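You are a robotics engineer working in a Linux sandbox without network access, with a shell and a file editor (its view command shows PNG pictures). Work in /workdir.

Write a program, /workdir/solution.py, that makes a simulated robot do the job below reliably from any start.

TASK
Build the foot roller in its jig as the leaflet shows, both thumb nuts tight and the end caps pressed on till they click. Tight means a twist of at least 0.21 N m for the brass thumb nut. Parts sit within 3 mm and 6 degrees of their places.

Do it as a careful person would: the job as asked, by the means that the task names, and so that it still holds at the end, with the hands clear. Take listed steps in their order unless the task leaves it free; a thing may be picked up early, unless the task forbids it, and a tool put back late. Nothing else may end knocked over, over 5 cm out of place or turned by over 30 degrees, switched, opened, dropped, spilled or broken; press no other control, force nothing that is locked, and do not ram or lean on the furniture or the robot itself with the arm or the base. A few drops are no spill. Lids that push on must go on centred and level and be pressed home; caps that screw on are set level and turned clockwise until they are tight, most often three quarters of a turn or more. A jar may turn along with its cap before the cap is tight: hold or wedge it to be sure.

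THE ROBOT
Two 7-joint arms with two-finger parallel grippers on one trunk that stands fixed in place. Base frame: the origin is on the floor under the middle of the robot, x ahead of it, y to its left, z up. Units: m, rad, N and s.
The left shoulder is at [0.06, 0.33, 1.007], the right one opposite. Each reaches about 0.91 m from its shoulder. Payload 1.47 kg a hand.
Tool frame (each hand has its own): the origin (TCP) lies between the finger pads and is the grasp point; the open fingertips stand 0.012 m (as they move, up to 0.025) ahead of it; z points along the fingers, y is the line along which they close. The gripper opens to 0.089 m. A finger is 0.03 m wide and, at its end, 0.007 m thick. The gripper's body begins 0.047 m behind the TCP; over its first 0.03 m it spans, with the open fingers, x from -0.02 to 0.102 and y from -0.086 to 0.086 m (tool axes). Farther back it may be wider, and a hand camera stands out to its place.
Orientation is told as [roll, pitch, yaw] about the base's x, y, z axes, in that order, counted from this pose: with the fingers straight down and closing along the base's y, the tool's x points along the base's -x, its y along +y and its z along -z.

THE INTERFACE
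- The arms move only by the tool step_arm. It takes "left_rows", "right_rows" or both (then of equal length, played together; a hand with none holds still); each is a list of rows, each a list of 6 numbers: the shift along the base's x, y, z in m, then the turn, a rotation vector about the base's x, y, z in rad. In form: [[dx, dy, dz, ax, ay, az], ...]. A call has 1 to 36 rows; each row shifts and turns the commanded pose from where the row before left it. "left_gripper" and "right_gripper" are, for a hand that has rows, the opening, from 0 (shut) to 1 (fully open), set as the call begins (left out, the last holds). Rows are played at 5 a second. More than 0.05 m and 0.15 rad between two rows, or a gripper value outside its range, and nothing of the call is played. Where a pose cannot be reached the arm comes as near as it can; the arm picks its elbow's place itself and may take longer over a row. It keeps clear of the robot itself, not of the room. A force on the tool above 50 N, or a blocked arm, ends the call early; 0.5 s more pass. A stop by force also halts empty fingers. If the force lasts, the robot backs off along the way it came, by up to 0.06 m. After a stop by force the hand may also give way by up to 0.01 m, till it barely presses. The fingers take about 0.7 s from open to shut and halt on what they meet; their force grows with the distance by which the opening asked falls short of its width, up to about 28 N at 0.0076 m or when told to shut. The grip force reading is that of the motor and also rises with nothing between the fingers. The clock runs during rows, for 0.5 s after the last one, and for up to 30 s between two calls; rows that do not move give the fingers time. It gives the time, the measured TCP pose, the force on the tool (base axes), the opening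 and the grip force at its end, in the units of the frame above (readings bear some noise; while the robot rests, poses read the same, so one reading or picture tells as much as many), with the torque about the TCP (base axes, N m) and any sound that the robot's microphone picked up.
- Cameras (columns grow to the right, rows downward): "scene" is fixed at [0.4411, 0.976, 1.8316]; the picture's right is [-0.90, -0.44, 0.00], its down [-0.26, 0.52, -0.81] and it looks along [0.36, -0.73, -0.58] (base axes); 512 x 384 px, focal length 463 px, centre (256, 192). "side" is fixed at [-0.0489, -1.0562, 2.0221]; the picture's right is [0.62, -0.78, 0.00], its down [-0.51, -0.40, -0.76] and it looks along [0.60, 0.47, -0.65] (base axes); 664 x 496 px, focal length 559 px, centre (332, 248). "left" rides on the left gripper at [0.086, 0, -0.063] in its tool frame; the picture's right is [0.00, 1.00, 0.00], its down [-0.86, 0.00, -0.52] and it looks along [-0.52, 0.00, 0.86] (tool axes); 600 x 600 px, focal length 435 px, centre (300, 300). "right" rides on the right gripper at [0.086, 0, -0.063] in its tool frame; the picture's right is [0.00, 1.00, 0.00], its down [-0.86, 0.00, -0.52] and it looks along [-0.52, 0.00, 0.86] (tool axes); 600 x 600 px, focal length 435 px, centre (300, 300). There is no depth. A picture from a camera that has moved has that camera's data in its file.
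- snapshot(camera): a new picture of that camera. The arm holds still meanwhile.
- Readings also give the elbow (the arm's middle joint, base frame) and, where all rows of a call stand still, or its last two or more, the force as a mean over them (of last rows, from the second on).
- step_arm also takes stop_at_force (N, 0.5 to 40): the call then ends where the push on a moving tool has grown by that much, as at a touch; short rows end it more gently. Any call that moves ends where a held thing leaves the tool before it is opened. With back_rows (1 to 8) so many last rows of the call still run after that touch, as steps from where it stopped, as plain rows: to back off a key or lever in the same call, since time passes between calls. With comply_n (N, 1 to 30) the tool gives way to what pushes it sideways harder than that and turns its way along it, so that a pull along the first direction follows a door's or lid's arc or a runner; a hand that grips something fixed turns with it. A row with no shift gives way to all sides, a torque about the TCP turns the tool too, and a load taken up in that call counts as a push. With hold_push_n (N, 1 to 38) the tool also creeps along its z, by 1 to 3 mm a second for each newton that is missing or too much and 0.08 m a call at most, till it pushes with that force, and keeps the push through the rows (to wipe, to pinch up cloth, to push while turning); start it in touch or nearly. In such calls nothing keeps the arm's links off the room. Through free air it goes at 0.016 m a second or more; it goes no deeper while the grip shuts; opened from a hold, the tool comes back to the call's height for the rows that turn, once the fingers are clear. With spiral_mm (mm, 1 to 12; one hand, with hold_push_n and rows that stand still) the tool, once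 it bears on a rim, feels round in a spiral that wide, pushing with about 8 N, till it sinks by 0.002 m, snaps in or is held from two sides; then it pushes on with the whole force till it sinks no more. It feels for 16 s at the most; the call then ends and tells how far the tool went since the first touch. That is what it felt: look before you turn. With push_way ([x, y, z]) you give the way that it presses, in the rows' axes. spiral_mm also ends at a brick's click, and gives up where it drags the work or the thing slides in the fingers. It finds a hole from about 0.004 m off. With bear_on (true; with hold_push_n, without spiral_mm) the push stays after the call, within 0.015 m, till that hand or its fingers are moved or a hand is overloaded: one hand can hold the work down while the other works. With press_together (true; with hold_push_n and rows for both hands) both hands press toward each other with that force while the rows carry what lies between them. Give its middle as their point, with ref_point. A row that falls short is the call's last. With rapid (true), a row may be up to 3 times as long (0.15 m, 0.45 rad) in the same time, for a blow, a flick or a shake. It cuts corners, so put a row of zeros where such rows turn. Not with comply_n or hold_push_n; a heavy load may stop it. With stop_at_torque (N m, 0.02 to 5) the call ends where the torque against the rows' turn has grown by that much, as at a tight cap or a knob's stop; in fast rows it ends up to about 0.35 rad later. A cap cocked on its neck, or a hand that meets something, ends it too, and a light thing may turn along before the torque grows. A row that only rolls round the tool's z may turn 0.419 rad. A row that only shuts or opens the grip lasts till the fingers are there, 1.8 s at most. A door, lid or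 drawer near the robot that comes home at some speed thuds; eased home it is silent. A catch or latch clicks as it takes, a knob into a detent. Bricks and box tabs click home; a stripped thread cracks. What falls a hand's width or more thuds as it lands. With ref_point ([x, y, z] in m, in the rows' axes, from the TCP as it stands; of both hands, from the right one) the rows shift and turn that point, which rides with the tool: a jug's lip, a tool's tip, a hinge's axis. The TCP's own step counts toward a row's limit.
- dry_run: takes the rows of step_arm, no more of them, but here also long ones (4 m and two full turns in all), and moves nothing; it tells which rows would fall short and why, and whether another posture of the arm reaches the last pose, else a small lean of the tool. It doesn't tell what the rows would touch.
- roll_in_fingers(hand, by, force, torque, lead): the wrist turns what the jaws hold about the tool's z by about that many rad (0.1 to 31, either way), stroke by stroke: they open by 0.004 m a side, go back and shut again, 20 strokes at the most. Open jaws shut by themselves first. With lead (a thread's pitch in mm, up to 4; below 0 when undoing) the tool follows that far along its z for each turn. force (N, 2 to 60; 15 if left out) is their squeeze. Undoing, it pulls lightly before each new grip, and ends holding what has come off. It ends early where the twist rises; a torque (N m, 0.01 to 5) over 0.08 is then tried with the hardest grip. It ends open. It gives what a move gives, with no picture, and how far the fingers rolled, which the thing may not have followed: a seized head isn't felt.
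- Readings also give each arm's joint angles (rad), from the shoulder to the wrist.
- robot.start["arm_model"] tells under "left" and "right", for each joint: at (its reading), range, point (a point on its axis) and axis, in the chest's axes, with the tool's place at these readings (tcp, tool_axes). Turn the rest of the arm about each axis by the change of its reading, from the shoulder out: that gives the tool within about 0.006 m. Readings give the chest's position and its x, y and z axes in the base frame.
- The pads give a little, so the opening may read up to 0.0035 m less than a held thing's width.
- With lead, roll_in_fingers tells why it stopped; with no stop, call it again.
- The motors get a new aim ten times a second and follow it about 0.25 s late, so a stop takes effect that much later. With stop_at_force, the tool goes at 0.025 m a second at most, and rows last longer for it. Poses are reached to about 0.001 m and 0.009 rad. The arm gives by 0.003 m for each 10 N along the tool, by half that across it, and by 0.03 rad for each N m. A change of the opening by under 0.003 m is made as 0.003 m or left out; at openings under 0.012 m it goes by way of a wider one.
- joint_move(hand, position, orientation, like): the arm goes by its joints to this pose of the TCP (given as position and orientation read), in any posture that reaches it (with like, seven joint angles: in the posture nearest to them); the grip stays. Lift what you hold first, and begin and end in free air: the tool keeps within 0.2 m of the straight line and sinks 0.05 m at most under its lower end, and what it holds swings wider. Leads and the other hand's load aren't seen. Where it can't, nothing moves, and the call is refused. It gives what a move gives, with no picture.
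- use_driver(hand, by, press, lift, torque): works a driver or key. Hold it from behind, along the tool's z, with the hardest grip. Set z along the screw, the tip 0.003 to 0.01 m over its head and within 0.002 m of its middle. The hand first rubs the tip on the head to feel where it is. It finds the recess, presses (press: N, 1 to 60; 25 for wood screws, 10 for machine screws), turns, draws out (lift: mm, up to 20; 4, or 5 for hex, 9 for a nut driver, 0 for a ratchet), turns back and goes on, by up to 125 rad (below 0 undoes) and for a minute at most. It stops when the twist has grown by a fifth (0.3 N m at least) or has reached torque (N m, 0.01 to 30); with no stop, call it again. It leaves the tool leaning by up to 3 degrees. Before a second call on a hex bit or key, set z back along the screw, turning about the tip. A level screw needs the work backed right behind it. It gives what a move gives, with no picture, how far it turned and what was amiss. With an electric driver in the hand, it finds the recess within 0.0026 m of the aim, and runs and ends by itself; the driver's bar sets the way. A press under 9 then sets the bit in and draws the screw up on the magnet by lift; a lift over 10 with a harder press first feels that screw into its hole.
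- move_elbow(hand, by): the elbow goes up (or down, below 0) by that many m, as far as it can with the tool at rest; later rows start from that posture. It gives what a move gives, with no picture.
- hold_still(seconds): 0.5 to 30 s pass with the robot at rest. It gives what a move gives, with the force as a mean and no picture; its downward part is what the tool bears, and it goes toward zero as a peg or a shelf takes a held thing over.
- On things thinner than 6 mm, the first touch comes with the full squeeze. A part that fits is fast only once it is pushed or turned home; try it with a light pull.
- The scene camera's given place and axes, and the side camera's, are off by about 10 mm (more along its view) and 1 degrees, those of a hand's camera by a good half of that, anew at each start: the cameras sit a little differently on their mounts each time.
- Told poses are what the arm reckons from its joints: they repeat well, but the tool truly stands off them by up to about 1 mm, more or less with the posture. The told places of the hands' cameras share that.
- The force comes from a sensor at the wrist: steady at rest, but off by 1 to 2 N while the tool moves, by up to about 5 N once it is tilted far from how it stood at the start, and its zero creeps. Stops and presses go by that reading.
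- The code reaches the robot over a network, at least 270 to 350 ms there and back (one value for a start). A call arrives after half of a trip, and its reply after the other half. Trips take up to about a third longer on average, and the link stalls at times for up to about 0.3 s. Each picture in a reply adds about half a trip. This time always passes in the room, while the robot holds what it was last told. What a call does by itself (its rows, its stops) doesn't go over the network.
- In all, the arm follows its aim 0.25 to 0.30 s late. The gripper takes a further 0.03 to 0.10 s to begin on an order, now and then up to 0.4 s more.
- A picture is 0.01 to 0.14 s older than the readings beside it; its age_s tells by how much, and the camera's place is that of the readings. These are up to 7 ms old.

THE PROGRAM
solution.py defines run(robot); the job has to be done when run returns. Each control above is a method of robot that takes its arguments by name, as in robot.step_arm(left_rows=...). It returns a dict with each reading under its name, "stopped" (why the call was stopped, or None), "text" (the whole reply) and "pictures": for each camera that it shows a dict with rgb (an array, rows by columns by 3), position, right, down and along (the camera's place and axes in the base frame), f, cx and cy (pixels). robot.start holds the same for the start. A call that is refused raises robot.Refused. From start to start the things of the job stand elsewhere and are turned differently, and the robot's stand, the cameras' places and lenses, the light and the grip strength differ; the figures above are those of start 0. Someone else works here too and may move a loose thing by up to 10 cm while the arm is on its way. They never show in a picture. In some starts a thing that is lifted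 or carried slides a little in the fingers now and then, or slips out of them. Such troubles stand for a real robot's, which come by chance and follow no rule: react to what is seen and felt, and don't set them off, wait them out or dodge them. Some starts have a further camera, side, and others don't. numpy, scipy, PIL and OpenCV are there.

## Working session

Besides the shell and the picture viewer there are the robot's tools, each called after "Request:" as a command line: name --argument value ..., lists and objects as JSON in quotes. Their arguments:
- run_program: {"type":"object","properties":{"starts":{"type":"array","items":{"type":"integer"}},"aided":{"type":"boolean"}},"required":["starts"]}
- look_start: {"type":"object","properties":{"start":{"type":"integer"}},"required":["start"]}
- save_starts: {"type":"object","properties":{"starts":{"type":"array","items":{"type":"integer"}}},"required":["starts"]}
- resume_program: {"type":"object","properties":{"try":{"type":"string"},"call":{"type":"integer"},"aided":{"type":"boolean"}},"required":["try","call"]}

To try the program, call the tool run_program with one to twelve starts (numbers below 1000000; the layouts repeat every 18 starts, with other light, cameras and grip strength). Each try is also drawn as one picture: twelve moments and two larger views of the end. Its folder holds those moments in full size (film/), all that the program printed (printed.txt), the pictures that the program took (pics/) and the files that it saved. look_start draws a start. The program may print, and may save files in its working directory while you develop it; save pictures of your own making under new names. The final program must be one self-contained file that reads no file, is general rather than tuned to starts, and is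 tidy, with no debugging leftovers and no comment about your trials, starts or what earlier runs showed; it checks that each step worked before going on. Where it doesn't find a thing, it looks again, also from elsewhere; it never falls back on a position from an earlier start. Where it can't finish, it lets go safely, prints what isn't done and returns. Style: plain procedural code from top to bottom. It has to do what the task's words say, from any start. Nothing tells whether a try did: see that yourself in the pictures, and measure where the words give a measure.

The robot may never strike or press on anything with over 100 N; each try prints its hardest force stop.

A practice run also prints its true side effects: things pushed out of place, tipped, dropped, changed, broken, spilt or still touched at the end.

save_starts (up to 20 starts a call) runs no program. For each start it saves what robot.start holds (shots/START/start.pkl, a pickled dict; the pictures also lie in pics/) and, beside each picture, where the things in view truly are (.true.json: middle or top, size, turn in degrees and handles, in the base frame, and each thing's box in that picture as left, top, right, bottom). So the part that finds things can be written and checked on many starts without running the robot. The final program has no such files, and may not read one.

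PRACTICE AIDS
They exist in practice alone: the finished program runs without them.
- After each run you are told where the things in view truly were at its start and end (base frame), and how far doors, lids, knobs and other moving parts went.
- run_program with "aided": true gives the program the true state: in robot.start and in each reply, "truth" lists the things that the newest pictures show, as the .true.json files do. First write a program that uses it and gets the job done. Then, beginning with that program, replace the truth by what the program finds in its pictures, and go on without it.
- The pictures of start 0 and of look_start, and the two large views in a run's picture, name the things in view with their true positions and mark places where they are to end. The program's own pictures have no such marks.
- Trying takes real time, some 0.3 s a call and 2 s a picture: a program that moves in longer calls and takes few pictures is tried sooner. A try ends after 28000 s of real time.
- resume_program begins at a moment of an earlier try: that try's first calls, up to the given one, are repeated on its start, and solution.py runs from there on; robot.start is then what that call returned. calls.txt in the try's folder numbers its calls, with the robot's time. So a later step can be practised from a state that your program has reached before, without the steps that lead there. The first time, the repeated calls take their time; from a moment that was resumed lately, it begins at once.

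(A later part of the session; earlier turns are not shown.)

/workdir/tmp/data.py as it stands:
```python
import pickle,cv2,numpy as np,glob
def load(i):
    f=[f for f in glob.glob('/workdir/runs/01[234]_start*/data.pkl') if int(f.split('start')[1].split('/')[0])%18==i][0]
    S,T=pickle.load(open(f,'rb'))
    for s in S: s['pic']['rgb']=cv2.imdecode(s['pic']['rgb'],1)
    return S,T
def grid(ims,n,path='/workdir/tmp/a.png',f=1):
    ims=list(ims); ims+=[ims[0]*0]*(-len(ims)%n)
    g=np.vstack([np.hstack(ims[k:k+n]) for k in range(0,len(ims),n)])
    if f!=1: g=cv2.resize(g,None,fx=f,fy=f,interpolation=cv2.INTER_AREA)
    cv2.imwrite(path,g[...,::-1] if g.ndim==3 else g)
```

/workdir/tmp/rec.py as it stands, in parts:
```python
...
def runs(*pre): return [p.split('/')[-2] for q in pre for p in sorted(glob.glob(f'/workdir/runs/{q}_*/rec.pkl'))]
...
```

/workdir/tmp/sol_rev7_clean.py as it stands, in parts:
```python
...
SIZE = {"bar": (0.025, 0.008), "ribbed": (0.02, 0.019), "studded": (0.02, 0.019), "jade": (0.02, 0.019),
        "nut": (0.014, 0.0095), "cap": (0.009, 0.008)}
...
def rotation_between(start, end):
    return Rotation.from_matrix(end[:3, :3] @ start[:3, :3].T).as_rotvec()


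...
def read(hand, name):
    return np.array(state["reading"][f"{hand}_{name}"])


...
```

```bash
cd /workdir && cat tmp/rec.py tmp/clean.py tmp/dev.py tmp/build.sh tmp/ed.py; ls runs | tail -70 | tr '\n' ' '; df -h /workdir | tail -1; nproc
```

```text
from dev import *
import glob
def load_rec(run):
    state['reading']={'chest position':[0,0,1.0067]}
    R,st=pickle.load(open(f'/workdir/runs/{run}/rec.pkl','rb')); state.update(st)
    import re
    for h,l in zip(('right','left'),[l for l in open(f'/workdir/runs/{run}/log.txt') if ' calibrate ' in l][:2]):
        state[h]['lookup']=material_lookup(np.array(re.findall(r'\[([^]]*)\]',l)[1].split(),float))
    P={r[1]:r for r in R if r[0]=='pic'}
    for h in SIDE:
        if 'offset' in state[h] and 'tool from camera' not in st[h]:
            c=[p for p in P.values() if p[2]==h][-1][5][:3,:3].T@state[h]['offset']
            state[h]['tool from camera']=np.linalg.inv(pose(CAMERA_AT+c,CAMERA_AXES))
    return R,P,run
def shot(D,n):
    r=D[1][n]; p=dict(r[3])
    p['rgb']=cv2.imdecode(p['rgb'],1) if p.get('rgb') is not None else cv2.imread(f'/workdir/runs/{D[2]}/p{n:03d}.png')
    return dict(pic=p,view=make_view(r[2],p,r[4]),hand=r[2],tool=r[5],jig=r[6],built=r[7],loose=r[8],width=r[4],truth=r[9])
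def runs(*pre): return [p.split('/')[-2] for q in pre for p in sorted(glob.glob(f'/workdir/runs/{q}_*/rec.pkl'))]
COL=np.array([(0,160,0),(255,255,255),(0,0,0),(255,200,120),(120,60,0),(0,255,200),(255,255,0),(90,90,255)],np.uint8)
def crop(s,kind,frames,size=160,mat=True,half=None):
    v=s['view']; c=project(v['camera'],v['focal'],frames[0][:3,3]); h=half or int(2.2*max(SIZE[kind][0],.11 if kind=='bar' else 0)*435/np.linalg.norm(v['camera'][:3,3]-frames[0][:3,3]))//(2 if kind=='bar' else 1)
    k=size/(2*h); M=np.array([[k,0,-k*(c[0]-h)],[0,k,-k*(c[1]-h)]]); out=[]
    for im in [s['pic']['rgb']]+([COL[v['material']]] if mat else []):
        o=cv2.warpAffine(im,M,(size,size))
        for F,col in zip(frames,[(255,0,0),(0,0,255),(255,0,255)]):
            px=project(v['camera'],v['focal'],apply(F,outer_points(kind)))@M[:,:2].T+M[:,2]
            if im is not s['pic']['rgb'] or not mat: cv2.polylines(o,[(cv2.convexHull(px.astype(np.float32))*16).astype(np.int32)],True,col,1,cv2.LINE_AA,4)
        out.append(o)
    return np.vstack(out)
def sheet(ims,n,name='a'):
    ims=ims+[np.zeros_like(ims[0])]*(-len(ims)%n)
    cv2.imwrite(f'/workdir/tmp/{name}.png',np.vstack([np.hstack(ims[i:i+n]) for i in range(0,len(ims),n)])[...,::-1])
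def true_near(s,kind,p):
    T=[t for t in s['truth'] or [] if {'nut':'nut','cap':'cap','bar':'bar'}.get(kind,kind) in t['name']]
    t=min(T,key=lambda t:np.linalg.norm(t['centre']-p),default=None)
    return t if t is not None and np.linalg.norm(t['centre']-p)<.03 else None
# loads the pictures of a run of the clean build and repeats its first survey
from rec import *
import json,os
def load_clean(run):
    P={}
    for f in sorted(glob.glob(f'/workdir/runs/{run}/pics/*.json'),key=lambda f:int(os.path.basename(f).split('_')[0])):
        n,h=os.path.basename(f)[:-5].split('_')[:2]
        if h in SIDE and int(n): 
            p={k:np.array(v) if isinstance(v,list) else v for k,v in json.load(open(f)).items()}; p['file']=f[:-4]+'png'; p['n']=int(n); P[len(P)]=(h,p)
    state.update(reading={'chest position':[0,0,1.0067]},loose=[],built=[],**{n:np.zeros(MAP_SHAPE,np.uint8) for n in('table','tray','leaflet')})
    for h,ks in (('right',(0,1,2)),('left',(3,4,5))):
        m,t,q=calibrate([pic(P,k) for k in ks]); state[h]=dict(mount=m,lookup=material_lookup(t),failed=[],table=t); state[h]['tool from camera']=np.linalg.inv(pose(CAMERA_AT+TOLD[h],CAMERA_AXES)); print(h,(m[:3,3]-CAMERA_AT)*1000,t,round(q,2))
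    V=[view(P,k) for k in range(6)]
    state['jig']=[j for v in V if (j:=find_jig(v)) is not None][-1]; print(measure_rods(view(P,6),range(4),state['jig'],.022),state['jig'][:3,3])
    fill(state['tray'],jig_solids()[0],1)
    for v in V: extend_maps(v)
    for v in V: update_loose_parts(v)
    return P
def pic(P,k): return dict(P[k][1],rgb=cv2.imread(P[k][1]['file'])[...,::-1].copy())
def view(P,k,w=FULL_OPENING): return make_view(P[k][0],pic(P,k),w)
def tool_of(P,k):
    p=P[k][1]; return pose(p['position'],np.c_[p['right'],p['down'],p['along']])@state[P[k][0]]['tool from camera']
def both(P,k,w=FULL_OPENING,size=400): return np.vstack([cv2.resize(i,(size,size),interpolation=cv2.INTER_AREA) for i in (pic(P,k)['rgb'],COL[view(P,k,w)['material']])])
TOLD={'left':np.array([-.75,.87,-.67])/1000,'right':np.array([1.1,.28,-1.07])/1000}
def idx(P,n): return next(k for k in P if P[k][1]['n']==n)
import sys,time,glob; sys.path.insert(0,'/workdir/tmp')
from data import *
exec(''.join(open(f).read() for f in sorted(glob.glob('/workdir/src/[a-h]_*.py'))))
np.set_printoptions(precision=3,suppress=True,linewidth=200)
cal=pickle.load(open('/workdir/tmp/cal.pkl','rb'))
def kind_of(n): return next((k for k in SIZE if k in n),None) if 'board' not in n else None
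def setup(i):
    S,T=load(i)
    for h in SIDE: state[h]=dict(mount=cal[i,h][0],lookup=material_lookup(cal[i,h][1]),failed=[])
    state.update(tray=np.zeros(MAP_SHAPE,np.uint8),built=[],loose=[],reading={'chest position':[0,0,1.0067]})
    state['table']=np.zeros(MAP_SHAPE,np.uint8); state['leaflet']=np.zeros(MAP_SHAPE,np.uint8)
    for s in S: s['view']=make_view(s['hand'],s['pic'],s['width'])
    return S,T
def draw(s,kind,P,txt='',N=200):
    v=s['view']; c=P[:3,3]; u=project(v['camera'],435,c); r=(SIZE[kind][0]*1.9 if kind!='bar' else .12)*435/np.linalg.norm(v['camera'][:3,3]-c)
    k=2*r/N; im=cv2.warpAffine(s['pic']['rgb'],np.array([[k,0,u[0]-r],[0,k,u[1]-r]]),(N,N),flags=cv2.WARP_INVERSE_MAP|cv2.INTER_CUBIC)
    for f in (outline_points,hole_points):
        for q in (project(v['camera'],435,apply(P,f(kind,P,v)[0]))-u+r)/k: cv2.circle(im,(int(round(q[0])),int(round(q[1]))),0,(255,0,0),-1)
    cv2.putText(im,txt,(2,12),0,.45,(255,0,255),1); return im
def true_of(s):
    return min([t for t in s['truth'] if t['name']==s['tag'][1]] or [None],key=lambda t:t and np.linalg.norm(np.subtract(t['centre'],s['tag'][2])))
#!/bin/bash
cd /workdir; cat src/[a-h]_*.py > solution.py; [ "$1" = dev ] && cat src/z_dev.py >> solution.py; python -m py_compile solution.py && rm -rf __pycache__ && wc -l solution.py
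def sub(f,a,b):
    f='/workdir/src/'+f; s=open(f).read(); assert s.count(a)==1,(f,s.count(a),a); open(f,'w').write(s.replace(a,b))
def func(f,name,new):
    import re
    f='/workdir/src/'+f; s=open(f).read()
    m=re.search(r'^def '+name+r'\(.*?(?=^\n\n(?:def |# -)|\Z)',s,re.S|re.M); assert m,name
    new=new.strip('\n')
    open(f,'w').write(s[:m.start()]+new+'\n'+s[m.end():] if new else s[:m.start()]+s[m.end()+2:])
017_start0 018_start0 018_start1 018_start10 018_start13 018_start2 018_start4 018_start5 018_start7 019_start72 019_start73 019_start74 019_start75 019_start76 019_start77 019_start80 019_start82 019_start83 019_start86 019_start87 019_start88 020_start100 020_start101 020_start106 020_start107 020_start80 020_start82 020_start86 020_start87 020_start91 020_start93 020_start95 020_start96 021_start108 021_start109 021_start110 021_start111 021_start112 021_start113 021_start114 021_start115 021_start116 021_start117 021_start118 021_start119 022_start117 022_start118 022_start120 022_start121 022_start122 022_start123 022_start124 022_start125 022_start129 022_start131 022_start134 022_start7 023_start140 023_start141 023_start142 023_start143 023_start144 023_start145 023_start146 023_start147 023_start148 023_start149 023_start150 023_start151 024_start144 /dev/vda        252G  6.9G   75G   9% /
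2
```

```bash
cd /workdir/tmp && ls ../runs/*/rec.pkl | wc -l && ls ../runs/*/rec.pkl | sed 's/.*runs\///; s/_start.*//' | uniq -c | tr '\n' ' ' && cat > t46.py <<'EOF'
from rec import *
import sys
rows=[]
for run in runs(*sys.argv[1:]):
    R,st=pickle.load(open(f'/workdir/runs/{run}/rec.pkl','rb')); P={r[1]:r for r in R if r[0]=='pic'}
    M=[r for r in R if r[0]=='measure']
    for a,b in zip(M,M[1:]):
        if np.all(a[4]==1e-6) and a[3]==b[3]:
            kind,E,n,ax=a[1],a[2],a[3][0],a[5]; s0=a[7][1]; S,s1=b[7]
            T=[t for t in P[n][9] or [] if kind in t['name']]
            t=min(T,key=lambda t:np.linalg.norm(t['centre']-E[:3,3]),default=None)
            td=None if t is None or np.linalg.norm(t['centre']-E[:3,3])>.04 else (t['centre']-E[:3,3])*1000
            rows.append((run,n,kind,s0,s1,(S-E)[:3,3]*1000,(rotation_between(E,S)@ax)[1],td,t and t['tilt'],ax))
pickle.dump(rows,open('insp.pkl','wb'))
for kind in SIZE:
    r=[x for x in rows if x[2]==kind]
    still=[x for x in r if x[7] is not None and np.linalg.norm(x[7])<2.2 and x[8]<2]
    print(kind,len(r),len(still),'still score',np.percentile([x[3] for x in still],[0,2,10,50]) if still else '', 'gain',np.percentile([x[4]-x[3] for x in still],[50,90,98,100]) if still else '')
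    for x in r:
        if (x[7] is not None and (np.linalg.norm(x[7])>=2.2 or x[8]>=2)) or x[4]>x[3]+.12 or x[3]<.6:
            print('   ',x[0],x[1],'%.2f %.2f'%x[3:5],x[5].round(1),'rot %.1f'%np.degrees(x[6]),'TRUE',None if x[7] is None else x[7].round(1),x[8],'ACC' if x[4]>max(x[3]+.15,.45) else '')
EOF
python t46.py 018 019 020 021 022
```

```text
57
      1 015      12 016       8 018      12 019      12 020      12 022 bar 37 36 still score [0.717 0.746 0.777 0.845] gain [0.079 0.143 0.15  0.15 ]
    019_start72 104 0.72 0.86 [-0.1  0.3  1.6] rot 0.5 TRUE [-0.   0.1 -0.5] 0 
    019_start73 93 0.81 0.95 [-0.  -0.1  1.8] rot 0.1 TRUE [-0.7 -0.  -0.3] 0 
    019_start74 83 0.83 0.96 [-0.1  0.2  1.9] rot 0.3 TRUE [-0.8  0.   0.2] 0 
    019_start80 131 0.78 0.90 [ 0.1 -0.4  1.8] rot 0.3 TRUE [0.1 1.2 0.1] 0 
    019_start87 83 0.78 0.92 [0.1 0.3 1.8] rot 0.5 TRUE [ 0.  -0.2 -0.1] 0 
    020_start100 90 0.81 0.95 [0.  0.  1.9] rot 0.0 TRUE [-0.3  0.9 -0.8] 0 
    020_start80 93 0.78 0.90 [ 0.1 -0.6  1.9] rot 0.2 TRUE [-0.8  1.2 -0.1] 0 
    020_start86 85 0.80 0.92 [0.1 0.1 1.9] rot 0.1 TRUE [ 0.  -1.   0.1] 0 
    020_start87 95 0.76 0.91 [-0.   0.2  2. ] rot 0.5 TRUE [-0.4 -0.4  0.4] 0 ACC
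    020_start95 88 0.78 0.93 [ 0.1 -0.1  2.1] rot -0.0 TRUE [-0.3  0.3  0.3] 0 
    020_start96 83 0.80 0.93 [0.  0.3 2. ] rot -0.0 TRUE [-0.5  0.6 -0.5] 0 
    022_start117 88 0.16 0.90 [ -0.1  -0.3 -10.4] rot -0.7 TRUE [  0.3  -1.2 -10.4] 1 ACC
ribbed 148 129 still score [0.687 0.721 0.786 0.915] gain [0.019 0.075 0.102 0.137]
    019_start74 77 0.39 0.81 [ -3.1   3.1 -16.2] rot -1.8 TRUE [ -0.5   3.9 -15. ] 6 ACC
    019_start76 59 0.99 0.99 [ 0.   0.  -0.4] rot 1.0 TRUE [ 2.  -0.9 -0.5] 0 
    019_start77 11 0.29 0.91 [ -3.1   5.3 -17.4] rot -0.8 TRUE [ -0.7   4.8 -16.3] 2 ACC
    019_start83 77 0.93 0.97 [-0.  -0.1  0.5] rot -0.5 TRUE [-0.  -2.3  0.2] 0 
    019_start86 59 0.95 0.97 [-0.2 -0.3 -0.3] rot -0.1 TRUE [-0.9 -0.3 -2. ] 1 
    019_start87 11 0.94 0.98 [ 0.3 -0.6  1. ] rot 1.1 TRUE [ 0.9 -3.2 -0.1] 0 
    019_start87 59 0.79 0.87 [ 0.4 -0.9  2. ] rot 0.6 TRUE [ 1.9 -1.6  2.1] 0 
    019_start87 77 0.76 0.84 [ 0.8 -0.7  2.6] rot 0.3 TRUE [ 1.5 -2.8  1.9] 0 
    020_start100 11 0.94 0.98 [ 0.2 -0.4 -0. ] rot 0.6 TRUE [ 2.5 -0.5 -0.1] 0 
    020_start106 76 0.40 0.76 [ 0.1 -0.  -6.8] rot 0.9 TRUE [ 2.1  0.3 -6.3] 1 ACC
    020_start80 11 0.48 0.76 [-0.3 -0.5  0.5] rot 4.4 TRUE [-1.1  0.3 -0.5] 4 ACC
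    020_start80 83 0.79 0.78 [ 0.5 -0.4  0.9] rot 2.2 TRUE [1.9 1.2 0.2] 0 
    020_start86 62 0.97 0.97 [-0.2 -0.2 -0.8] rot 0.2 TRUE [-0.8 -1.2 -2.1] 1 
    020_start87 23 0.93 0.99 [ 0.3 -0.6  0.9] rot 0.8 TRUE [ 1.2 -2.9  0.2] 0 
    020_start87 71 0.92 0.98 [ 0.4 -0.7  1.2] rot 1.3 TRUE [ 1.3 -3.3  0.3] 0 
    020_start87 89 0.81 0.82 [ 0.1 -0.3  0.3] rot 0.7 TRUE [ 0.4 -2.7 -0.9] 0 
    020_start91 30 0.65 0.79 [1.1 1.2 3. ] rot 3.9 TRUE [0.7 1.5 1.7] 177 
    020_start96 59 0.57 0.94 [ 0.1 -0.2 -3.9] rot 0.7 TRUE [ 1.6 -0.5 -3.8] 1 ACC
    022_start117 11 0.86 0.99 [-0.5 -0.5 -0.1] rot 0.3 TRUE [-0.5 -1.3  0.3] 0 
    022_start117 77 0.29 0.59 [ -3.4   3.4 -20.5] rot 1.4 TRUE [  0.4   3.4 -17.8] 13 ACC
studded 236 193 still score [0.413 0.489 0.64  0.744] gain [0.02  0.073 0.104 0.173]
    019_start73 17 0.17 0.39 [ 3.8  6.5 24.9] rot -0.5 TRUE [  3.2   6.1 -12.8] 2 
    019_start74 65 0.44 0.76 [-0.1  0.1 -6.2] rot 2.2 TRUE [ 2.  -0.7 -4.3] 1 ACC
    019_start75 22 0.42 0.45 [ 0.3 -0.5  3.5] rot -0.7 TRUE [3.4 1.1 0.9] 0 
    019_start76 23 0.42 0.48 [ -1.6  -2.8 -13.5] rot 15.4 TRUE [-0.6  0.9 -0.5] 0 
    019_start77 17 0.52 0.53 [ -1.1  -2.  -11. ] rot 16.5 TRUE [ 1.1 -0.3  1.9] 0 
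    019_start77 65 0.61 0.61 [ -2.7   3.7 -10.4] rot -5.1 TRUE [ 1.1 -0.8  0.3] 3 
    019_start77 71 0.18 0.84 [ -5.2  -8.9 -13.2] rot -0.9 TRUE [ -3.9  -9.6 -11.5] 2 ACC
    019_start80 69 0.53 0.55 [  2.4   0.  -11.5] rot -17.5 TRUE [-0.5  0.2 -0.8] 168 
    019_start80 70 0.52 0.56 [  2.4  -0.5 -12.2] rot -20.9 TRUE [ 0.2 -0.  -1. ] 168 
    019_start80 75 0.45 0.47 [ 0.2  1.4 -0.6] rot -2.9 TRUE [-1.1  1.1  4.2] 163 
    019_start80 76 0.43 0.48 [-0.   1.7 -1.6] rot -4.6 TRUE [-1.8  0.7  3.7] 163 
    019_start80 85 0.47 0.55 [ 1.5  0.5 -3.9] rot -2.7 TRUE [ 1.3  0.7 -0.7] 13 
    019_start80 86 0.50 0.55 [ 1.3  0.6 -3.2] rot -1.0 TRUE [ 0.6  0.3 -0.1] 14 
    019_start80 91 0.52 0.55 [ 2.4 -0.6 -4.6] rot 0.8 TRUE [ 3.2 -1.3 -1. ] 24 
    019_start80 92 0.53 0.57 [ 2.5 -0.4 -4.5] rot 0.3 TRUE [ 2.9 -1.3 -0.7] 24 
    019_start80 97 0.81 0.83 [ 0.5  0.  -0.4] rot -0.2 TRUE [-0.4  0.9 -0.4] 179 
    019_start80 103 0.48 0.46 [ 1.4  0.5 -6.3] rot -4.7 TRUE [ 0.1  0.5 -4.2] 173 
    019_start80 104 0.46 0.45 [ 1.4  0.5 -6.6] rot -5.9 TRUE [-0.5 -0.2 -4.5] 172 
    019_start80 109 0.32 0.55 [ 2.7  1.2 -8. ] rot -15.1 TRUE [0.9 0.1 4.5] 168 ACC
    019_start80 110 0.53 0.55 [-0.1 -0.4 -0.1] rot -0.7 TRUE [-1.  -5.3 11.3] 161 
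    019_start80 115 0.48 0.52 [ -1.5   0.8 -14.6] rot -16.4 TRUE [ 0.5  0.2 -5.2] 6 
    019_start82 17 0.57 0.72 [-1.3  2.4 -4.7] rot -1.3 TRUE [-0.3  1.4 -5.1] 0 
    019_start82 35 0.54 0.62 [-0.5  0.9 -6.8] rot 2.0 TRUE [ 1.7 -0.4  0.2] 0 
    019_start86 71 0.44 0.45 [-0.1  0.2  0.4] rot -3.3 TRUE [ 1.  -0.7  3.5] 19 
    019_start86 72 0.45 0.46 [-0.   0.2  0.3] rot -3.2 TRUE [ 1.2 -0.2  3.2] 19 
    019_start86 77 0.49 0.50 [ 1.2  0.1 -4.1] rot -4.8 TRUE [ 0.9 -0.3 -1.8] 15 
    019_start86 78 0.47 0.51 [ 1.   0.2 -3.4] rot -5.2 TRUE [ 1.1 -0.3 -1.7] 15 
    019_start86 83 0.41 0.54 [-0.  -1.4 -0.9] rot 3.0 TRUE [ 0.3 -0.1 -3.5] 1 
    019_start87 35 0.76 0.77 [ 0.5 -0.9  2.4] rot -4.0 TRUE [ 0.6 -2.5  0.9] 0 
    019_start87 65 0.67 0.62 [-0.4  0.7 -3.1] rot 0.8 TRUE [ 2.  -2.1  2.6] 0 
    020_start100 78 0.74 0.74 [0.8 1.3 3.9] rot -4.3 TRUE [-0.1  2.   1.1] 0 
    020_start106 64 0.67 0.84 [-0.  -0.9 -2.8] rot -0.3 TRUE [ 1.9  0.5 -0.1] 1 ACC
    020_start107 70 0.49 0.54 [  0.3   1.1 -10.4] rot -15.7 TRUE [-0.1  0.8 -1.7] 0 
    020_start80 72 0.57 0.58 [-0.6 -2.2 -1.1] rot -8.5 TRUE [-0.   0.1  0.7] 180 
    020_start80 77 0.72 0.73 [ 0.  -0.8  1.4] rot 5.2 TRUE [-0.5  1.1 -0.4] 180 
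    020_start82 17 0.63 0.79 [-1.1 -1.8 -5. ] rot 0.7 TRUE [-1.6 -1.2 -4.7] 0 ACC
    020_start82 35 0.53 0.58 [-0.5  0.1 -2.7] rot 0.3 TRUE [1.1 0.6 0.4] 0 
    020_start82 55 0.56 0.75 [-1.5 -2.6 -6.8] rot 0.9 TRUE [-1.  -1.3 -4.5] 0 ACC
    020_start86 73 0.41 0.45 [ 0.   0.2 -2.5] rot -13.2 TRUE [-0.4 -0.4 -1.5] 1 
    020_start87 47 0.66 0.69 [ 0.6 -1.1  2.4] rot -3.4 TRUE [ 2.  -2.9  1.5] 0 
    020_start87 77 0.65 0.64 [ 0.1 -0.2 -0.1] rot 1.3 TRUE [ 1.2 -2.6  0.6] 0 
    020_start91 96 0.44 0.52 [ -1.2  -2.  -14.3] rot 18.1 TRUE [-0.4  0.3 -0.4] 0 
    020_start91 102 0.19 0.60 [ -0.1   0.1 -23.9] rot 2.3 TRUE [  0.8   2.4 -20.1] 1 ACC
    020_start93 17 0.49 0.53 [-1.9 -3.4 -2.7] rot -22.7 TRUE [-0.1  1.2 -0.2] 0 
    020_start95 70 0.63 0.66 [-0.2  0.4 -2.7] rot 2.9 TRUE [ 1.7 -0.8  0.4] 2 
    022_start117 53 0.45 0.83 [-2.   2.  -2.1] rot 2.8 TRUE [-1.1  1.6 -2.1] 5 ACC
    022_start117 65 0.57 0.58 [-2.8  4.7 -0.4] rot -27.0 TRUE [ 0.7 -0.1 -0.3] 0 
    022_start118 40 0.59 0.63 [ 0.2 -0.1 -1.3] rot 3.4 TRUE [-1.  -1.2  0.8] 0 
    022_start121 35 0.65 0.78 [-1.1 -1.1 -0.7] rot -3.5 TRUE [ 0.5 -1.7 -1.3] 1 
    022_start121 81 0.21 0.41 [ 2.2  3.9 21.3] rot -14.4 TRUE [  1.    0.6 -20.7] 1 
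    022_start122 70 0.55 0.52 [ 0.3  1.  -4.6] rot -7.9 TRUE [ 0.1  0.7 -0. ] 1 
    022_start125 65 0.65 0.78 [-0.2  0.4  1. ] rot -4.2 TRUE [-0.2 -0.  -0.1] 0 
    022_start125 70 0.48 0.49 [ 0.   0.  -7.8] rot -19.3 TRUE [0.2 0.6 0.4] 1 
    022_start129 64 0.53 0.55 [-0.8  1.3 -5. ] rot -2.4 TRUE [ 0.  -0.5  0.9] 0 
    022_start131 70 0.51 0.55 [ -1.8   2.2 -11.8] rot 16.1 TRUE [0.5 0.4 1.8] 2 
    022_start134 73 0.52 0.47 [-0.2 -1.  -3.4] rot -14.0 TRUE [ 0.3 -0.4  0.4] 180 
    022_start134 78 0.60 0.64 [ 0.   1.8 -2.6] rot 11.3 TRUE [-0.  -0.4 -1.4] 180 
    022_start7 23 0.44 0.52 [ -1.6  -2.7 -12.6] rot 13.2 TRUE [-1.7  0.6 -1.6] 0 
jade 76 55 still score [0.533 0.592 0.685 0.865] gain [0.043 0.104 0.154 0.177]
    019_start72 58 0.53 0.71 [0.2 0.4 4.1] rot -6.5 TRUE [-0.7  0.7 -0.1] 0 ACC
    019_start72 64 0.79 0.93 [0.8 1.5 2.9] rot 1.0 TRUE [0.6 0.7 0.3] 0 
    019_start73 52 0.81 0.97 [0.8 1.4 3. ] rot 1.2 TRUE [-0.5  1.3  0.3] 0 ACC
    019_start74 47 0.59 0.70 [ 0.2 -0.6 -0.2] rot -11.1 TRUE [ 0.8 -2.1  0.5] 1 
    019_start75 46 0.59 0.68 [ 0.1 -0.2  0.8] rot -7.9 TRUE [ 1.2 -0.1 -0.4] 0 
    019_start75 56 0.49 0.65 [0.3 1.3 0.6] rot 3.5 TRUE [ 0.1  1.1 -1.3] 11 ACC
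    019_start77 47 0.32 0.75 [ 1.5 -2.6 -8.9] rot -6.2 TRUE [  2.5  -2.4 -12.5] 0 ACC
    019_start82 45 0.65 0.69 [ 0.7  1.3 -2.2] rot 2.9 TRUE [ 0.6  0.9 -3.4] 168 
    019_start82 46 0.63 0.70 [ 0.3  0.9 -0.2] rot 5.5 TRUE [ 0.4  0.9 -3.3] 171 
    019_start82 51 0.76 0.80 [0.1 0.4 0.8] rot -0.7 TRUE [ 0.5 -0.8  0.2] 11 
    019_start82 52 0.67 0.77 [0.1 0.5 0.9] rot 4.1 TRUE [0.2 0.2 0.1] 9 
    019_start87 41 0.68 0.73 [ 0.4 -0.8  3.9] rot -6.3 TRUE [ 1.  -3.2 -0.2] 0 
    019_start87 47 0.73 0.76 [ 0.4 -0.7  3.2] rot -5.9 TRUE [ 0.  -2.7 -1.1] 0 
    020_start100 48 0.66 0.72 [0.  0.1 2.2] rot 9.8 TRUE [-0.9  1.2 -1.2] 173 
    020_start100 54 0.84 0.90 [ 0.7 -1.3  1.8] rot 0.4 TRUE [ 2.3 -0.9  0.5] 0 
    020_start106 47 0.79 0.87 [ 0.6 -0.9  2.1] rot 0.9 TRUE [ 2.4 -0.7  0.2] 0 
    020_start80 52 0.61 0.75 [0.3 0.5 3.7] rot -7.7 TRUE [-0.1  1.4  0.8] 0 
    020_start82 43 0.45 0.70 [ 0.3  1.2 -0.2] rot -2.2 TRUE [ 0.6  1.6 -1.1] 173 ACC
    020_start86 44 0.91 0.95 [ 0.6 -1.   1.8] rot 1.5 TRUE [ 2.  -1.   0.5] 0 
    020_start87 53 0.64 0.76 [ 0.5 -0.9  3.8] rot -0.4 TRUE [ 1.5 -2.3  2.4] 0 
    020_start87 59 0.73 0.76 [ 0.4 -0.8  3.4] rot -5.9 TRUE [ 0.5 -2.4 -0.9] 0 
    020_start93 46 0.57 0.81 [0.  1.2 0.9] rot 9.8 TRUE [-0.2  1.4 -0.5] 8 ACC
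    020_start96 47 0.77 0.86 [ 0.3 -0.5  1.9] rot 2.7 TRUE [ 1.2 -0.4  0.2] 3 
    022_start118 48 0.50 0.74 [ 0.6  2.1 -4.9] rot -0.5 TRUE [ 0.6  1.3 -2.9] 172 ACC
    022_start125 47 0.81 0.94 [ 0.  -0.2  1.3] rot 0.9 TRUE [-0.6 -0.4  0.5] 0 
    022_start129 46 0.61 0.80 [0.  1.5 0.2] rot 10.3 TRUE [-0.1  1.2  0.8] 7 ACC
    022_start7 43 0.81 0.91 [ 0.7 -1.1  1.5] rot 1.8 TRUE [ 0.8 -0.7  0.9] 180 
nut 81 72 still score [0.473 0.547 0.843 0.929] gain [0.004 0.038 0.074 0.14 ]
    018_start0 19 0.69 0.70 [-0.4 -0.3  0.9] rot -4.1 TRUE [ 0.2 -0.4 -0.6] 2 
    018_start0 24 0.54 0.56 [-0.1 -0.   0.5] rot -0.4 TRUE [0.7 0.  0.6] 0 
    018_start0 29 0.55 0.56 [-0.5 -0.1  0.7] rot 0.1 TRUE [ 1.3 -0.2  0.3] 1 
    018_start1 19 0.64 0.74 [-1.7  0.4  4.1] rot 0.3 TRUE [-0.5 -0.6  1.5] 13 
    018_start1 26 0.63 0.78 [ 0.1 -2.   3.7] rot -0.5 TRUE [-0.2 -0.8  1.8] 8 ACC
    018_start1 35 0.57 0.72 [-2.   0.3  4.6] rot -1.8 TRUE [-0.8 -0.8  1.5] 12 
    018_start10 29 0.68 0.69 [-0.3  0.2  0.5] rot 0.9 TRUE [ 0.9 -0.   2.3] 0 
    018_start13 22 0.56 0.61 [-0.5  1.1  2.2] rot 3.1 TRUE [2.4 0.2 2.3] 4 
    018_start4 17 0.59 0.62 [-0.3 -0.6  0.2] rot 0.9 TRUE [0.  0.2 0.3] 5 
    018_start7 22 0.51 0.62 [ 1.   0.4 -0.4] rot 2.4 TRUE [ 2.9 -1.2 -2.1] 17 
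    019_start74 101 0.79 0.97 [0.2 0.3 3. ] rot 4.2 TRUE [-0.4  1.5  2. ] 4 ACC
    020_start80 114 0.47 0.61 [-1.4 -0.   1.6] rot -0.2 TRUE [-0.5  0.4 -0.7] 0 
cap 71 34 still score [0.882 0.885 0.895 0.942] gain [0.033 0.065 0.096 0.108]
    018_start10 54 0.88 0.94 [-0.1 -0.  -0.5] rot 2.2 TRUE [-0.4 -0.4  0.8] 3 
    018_start13 44 0.72 0.80 [-0.1  0.2 -0.9] rot 5.2 TRUE [1.6 0.3 2.5] 9 
    018_start2 61 0.89 0.91 [ 1.7 -1.  -2.8] rot -6.3 TRUE [-0.   0.4  3.8] 1 
    018_start2 70 0.91 0.92 [ 1.6  1.1 -2.8] rot -7.4 TRUE [-0.1 -0.6  2.5] 3 
    019_start74 111 0.74 0.96 [-0.9 -0.3 -0. ] rot 1.7 TRUE None 0 ACC
```

```bash
cd /workdir/runs && ls 023_start142 && head -c 600 023_start142/calls.txt && for s in 142 147 144 141; do echo; echo == $s; python - <<EOF
import re
L=open('023_start$s/calls.txt').read().splitlines()
last=0
for l in L:
    m=re.match(r'\s*(\d+)',l)
    if not m: continue
    n=int(m.group(1))
    if 'snapshot' in l:
        if n-last>25: print(last,n,n-last,end=' | ')
        last=n
print(last,n)
EOF
done
```

```text
calls.txt
film
film.png
pics
printed.txt
solution.py
1 0.9 s step_arm
2 4.2 s joint_move
3 7.3 s joint_move
4 7.6 s snapshot
5 9.6 s joint_move
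6 9.9 s snapshot
7 12.5 s joint_move
8 12.8 s snapshot
9 14.5 s step_arm
10 17.6 s joint_move
11 19.8 s joint_move
12 20.2 s snapshot
13 22.7 s joint_move
14 23.1 s snapshot
15 24.9 s joint_move
16 25.2 s snapshot
17 29.8 s joint_move
18 33.4 s joint_move
19 33.8 s snapshot
20 40.6 s joint_move
21 43.5 s joint_move
22 43.8 s snapshot
23 46.2 s joint_move
24 46.5 s snapshot
25 48.9 s step_arm
26 50.4 s joint_move
27 52.9 s step_arm
28 53.2 s snapshot
29 54.7 s step_arm
30 58.1 s step_arm
31 59.9 s step_ar
== 142
384 805 421 | 821 1361 540 | 1414 1435

== 147
187 222 35 | 460 621 161 | 637 778 141 | 899 926 27 | 964 986

== 144
321 355 34 | 482 620 138 | 662 804 142 | 876 877

== 141
394 531 137 | 547 685 138 | 701 727 26 | 743 770
```

```bash
cd /workdir/tmp && ls ../runs/023_start143/pics | grep png | sort -n | tail -24 | tr '\n' ' '; cat show.py; grep -n "search cap" ../runs/019_start83/log.txt | cut -c1-300; ls ../runs/019_start83/p1*.png | tail -1
```

```text
834_left.png 838_right.png 842_right.png 847_right.png 851_right.png 854_right.png 879_right.png 882_right.png 884_right.png 888_left.png 890_left.png 892_left.png 896_right.png 898_right.png 900_right.png 904_left.png 906_left.png 908_left.png 912_right.png 914_right.png 916_right.png 920_left.png 922_left.png 924_left.png import cv2,numpy as np,glob,sys
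size,n=int(sys.argv[1]),int(sys.argv[2]); I=[]
for a in sys.argv[3:]:
    if 'start' in a: run=a; continue
    im=cv2.resize(cv2.imread(glob.glob(f'/workdir/runs/{run}/pics/{int(a):03d}_*.png')[0]),(size,size),interpolation=cv2.INTER_AREA); cv2.putText(im,a,(3,14),0,.5,(0,0,255),1); I.append(im)
I+=[I[0]*0]*(-len(I)%n)
cv2.imwrite('/workdir/tmp/a.png',np.vstack([np.hstack(I[k:k+n]) for k in range(0,len(I),n)]))
1262:1365.7   < search cap 2 = False ['P(0.5583 -0.6122 0.757'] TRUE [('blac', [0.646, -0.218, 0.76], 180)]
../runs/019_start83/p117.png
```

```bash
cd /workdir/tmp && python show.py 400 3 023_start143 854 884 892 900 908 916 && cp a.png b.png && python - <<'EOF'
import re
L=open('/workdir/runs/023_start142/calls.txt').read().splitlines()
t=[float(l.split()[1]) for l in L]
import numpy as np
print(' '.join('%.1f'%x for x in np.diff(t)[384:805]))
EOF
```

```text
3.4 1.5 1.6 2.9 1.4 3.0 3.1 1.3 2.7 1.2 2.5 1.1 1.0 1.0 1.1 1.0 1.0 1.3 1.0 1.1 1.1 1.0 1.0 1.0 1.1 1.0 1.1 1.1 1.0 1.1 1.0 1.1 1.0 1.1 1.1 1.1 1.1 1.0 1.1 1.0 1.0 1.1 1.0 1.1 1.0 1.1 1.0 1.1 1.1 1.1 1.0 1.1 1.1 1.0 1.1 1.1 1.0 1.0 1.1 1.3 1.2 1.0 1.2 1.0 1.0 1.1 1.0 2.6 1.2 3.5 1.7 2.9 1.0 1.1 1.0 1.0 1.1 1.0 1.3 1.1 1.0 1.1 1.0 1.1 1.0 1.1 1.0 1.0 1.0 1.2 1.0 1.0 1.1 1.0 1.1 1.0 1.0 1.1 1.0 1.1 1.0 1.0 1.1 1.1 1.2 1.0 1.1 1.1 1.0 1.3 1.0 1.1 1.0 1.0 1.2 1.1 1.0 1.0 1.2 1.0 1.1 1.2 1.1 1.2 1.0 1.1 1.0 1.1 2.4 1.3 3.1 1.3 3.0 1.3 3.1 1.2 2.7 1.0 1.1 1.1 1.0 1.1 1.1 1.2 1.0 1.2 1.1 1.0 1.1 1.0 1.1 1.0 1.1 1.0 1.1 1.1 1.1 1.0 1.1 1.1 1.0 1.3 1.0 1.1 1.0 1.1 1.1 1.1 1.1 1.0 1.2 1.0 1.0 1.1 1.1 1.0 1.0 1.1 1.0 1.1 1.0 1.1 1.0 1.1 1.1 1.0 1.3 1.0 1.0 1.1 1.0 1.1 1.0 2.5 1.3 3.2 1.3 3.1 1.3 3.4 1.4 3.1 1.3 3.1 1.2 3.2 1.2 3.4 1.3 3.1 1.2 3.8 1.2 3.8 1.3 3.6 1.3 2.8 1.0 1.1 1.1 1.0 1.1 1.1 1.2 1.1 1.1 1.1 1.0 1.1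 1.0 1.1 1.0 1.1 1.0 1.0 1.1 1.0 1.1 1.0 1.2 1.1 1.0 1.2 1.1 1.1 1.1 1.1 1.0 1.0 1.1 1.0 1.1 1.0 1.1 1.1 1.1 1.1 1.1 1.0 1.1 1.1 1.0 1.1 1.0 1.1 1.0 1.2 1.1 1.1 1.0 1.0 1.1 1.0 2.5 1.3 3.8 1.3 3.2 1.6 3.6 1.2 3.1 1.3 3.4 1.3 3.2 1.2 3.5 1.3 3.0 1.2 4.3 2.0 3.1 1.3 3.8 2.0 3.1 1.3 3.4 1.3 3.2 1.4 3.5 1.3 3.0 1.3 3.0 1.3 3.8 1.3 3.3 2.0 2.9 1.1 1.0 1.1 1.1 1.0 1.1 1.2 1.1 1.0 1.0 1.1 1.1 1.0 1.1 1.0 1.1 1.0 1.1 1.0 1.1 1.0 1.1 1.1 1.0 1.1 1.0 1.1 1.1 1.0 1.1 1.0 1.1 1.0 1.1 1.0 1.1 1.0 1.0 1.0 1.1 1.1 1.0 1.2 1.0 1.1 1.0 1.1 1.0 1.1 1.2 1.1 1.0 1.0 1.1 1.1 1.0 2.5 1.2 3.4 1.4 3.2 1.3 3.4 1.3 3.0 1.0 1.1 1.0 1.1 1.0 1.1 1.3 1.0 1.1 1.1 1.1 1.0 1.1 1.1 1.1 1.0 1.0 1.1 1.1 1.0 1.0 1.1 1.0 1.1 1.0 1.1 1.1 1.1 1.0 1.3 1.0 1.1 1.0 1.1 1.0 1.1 2.0 2.6 2.3 0.3 2.6
```

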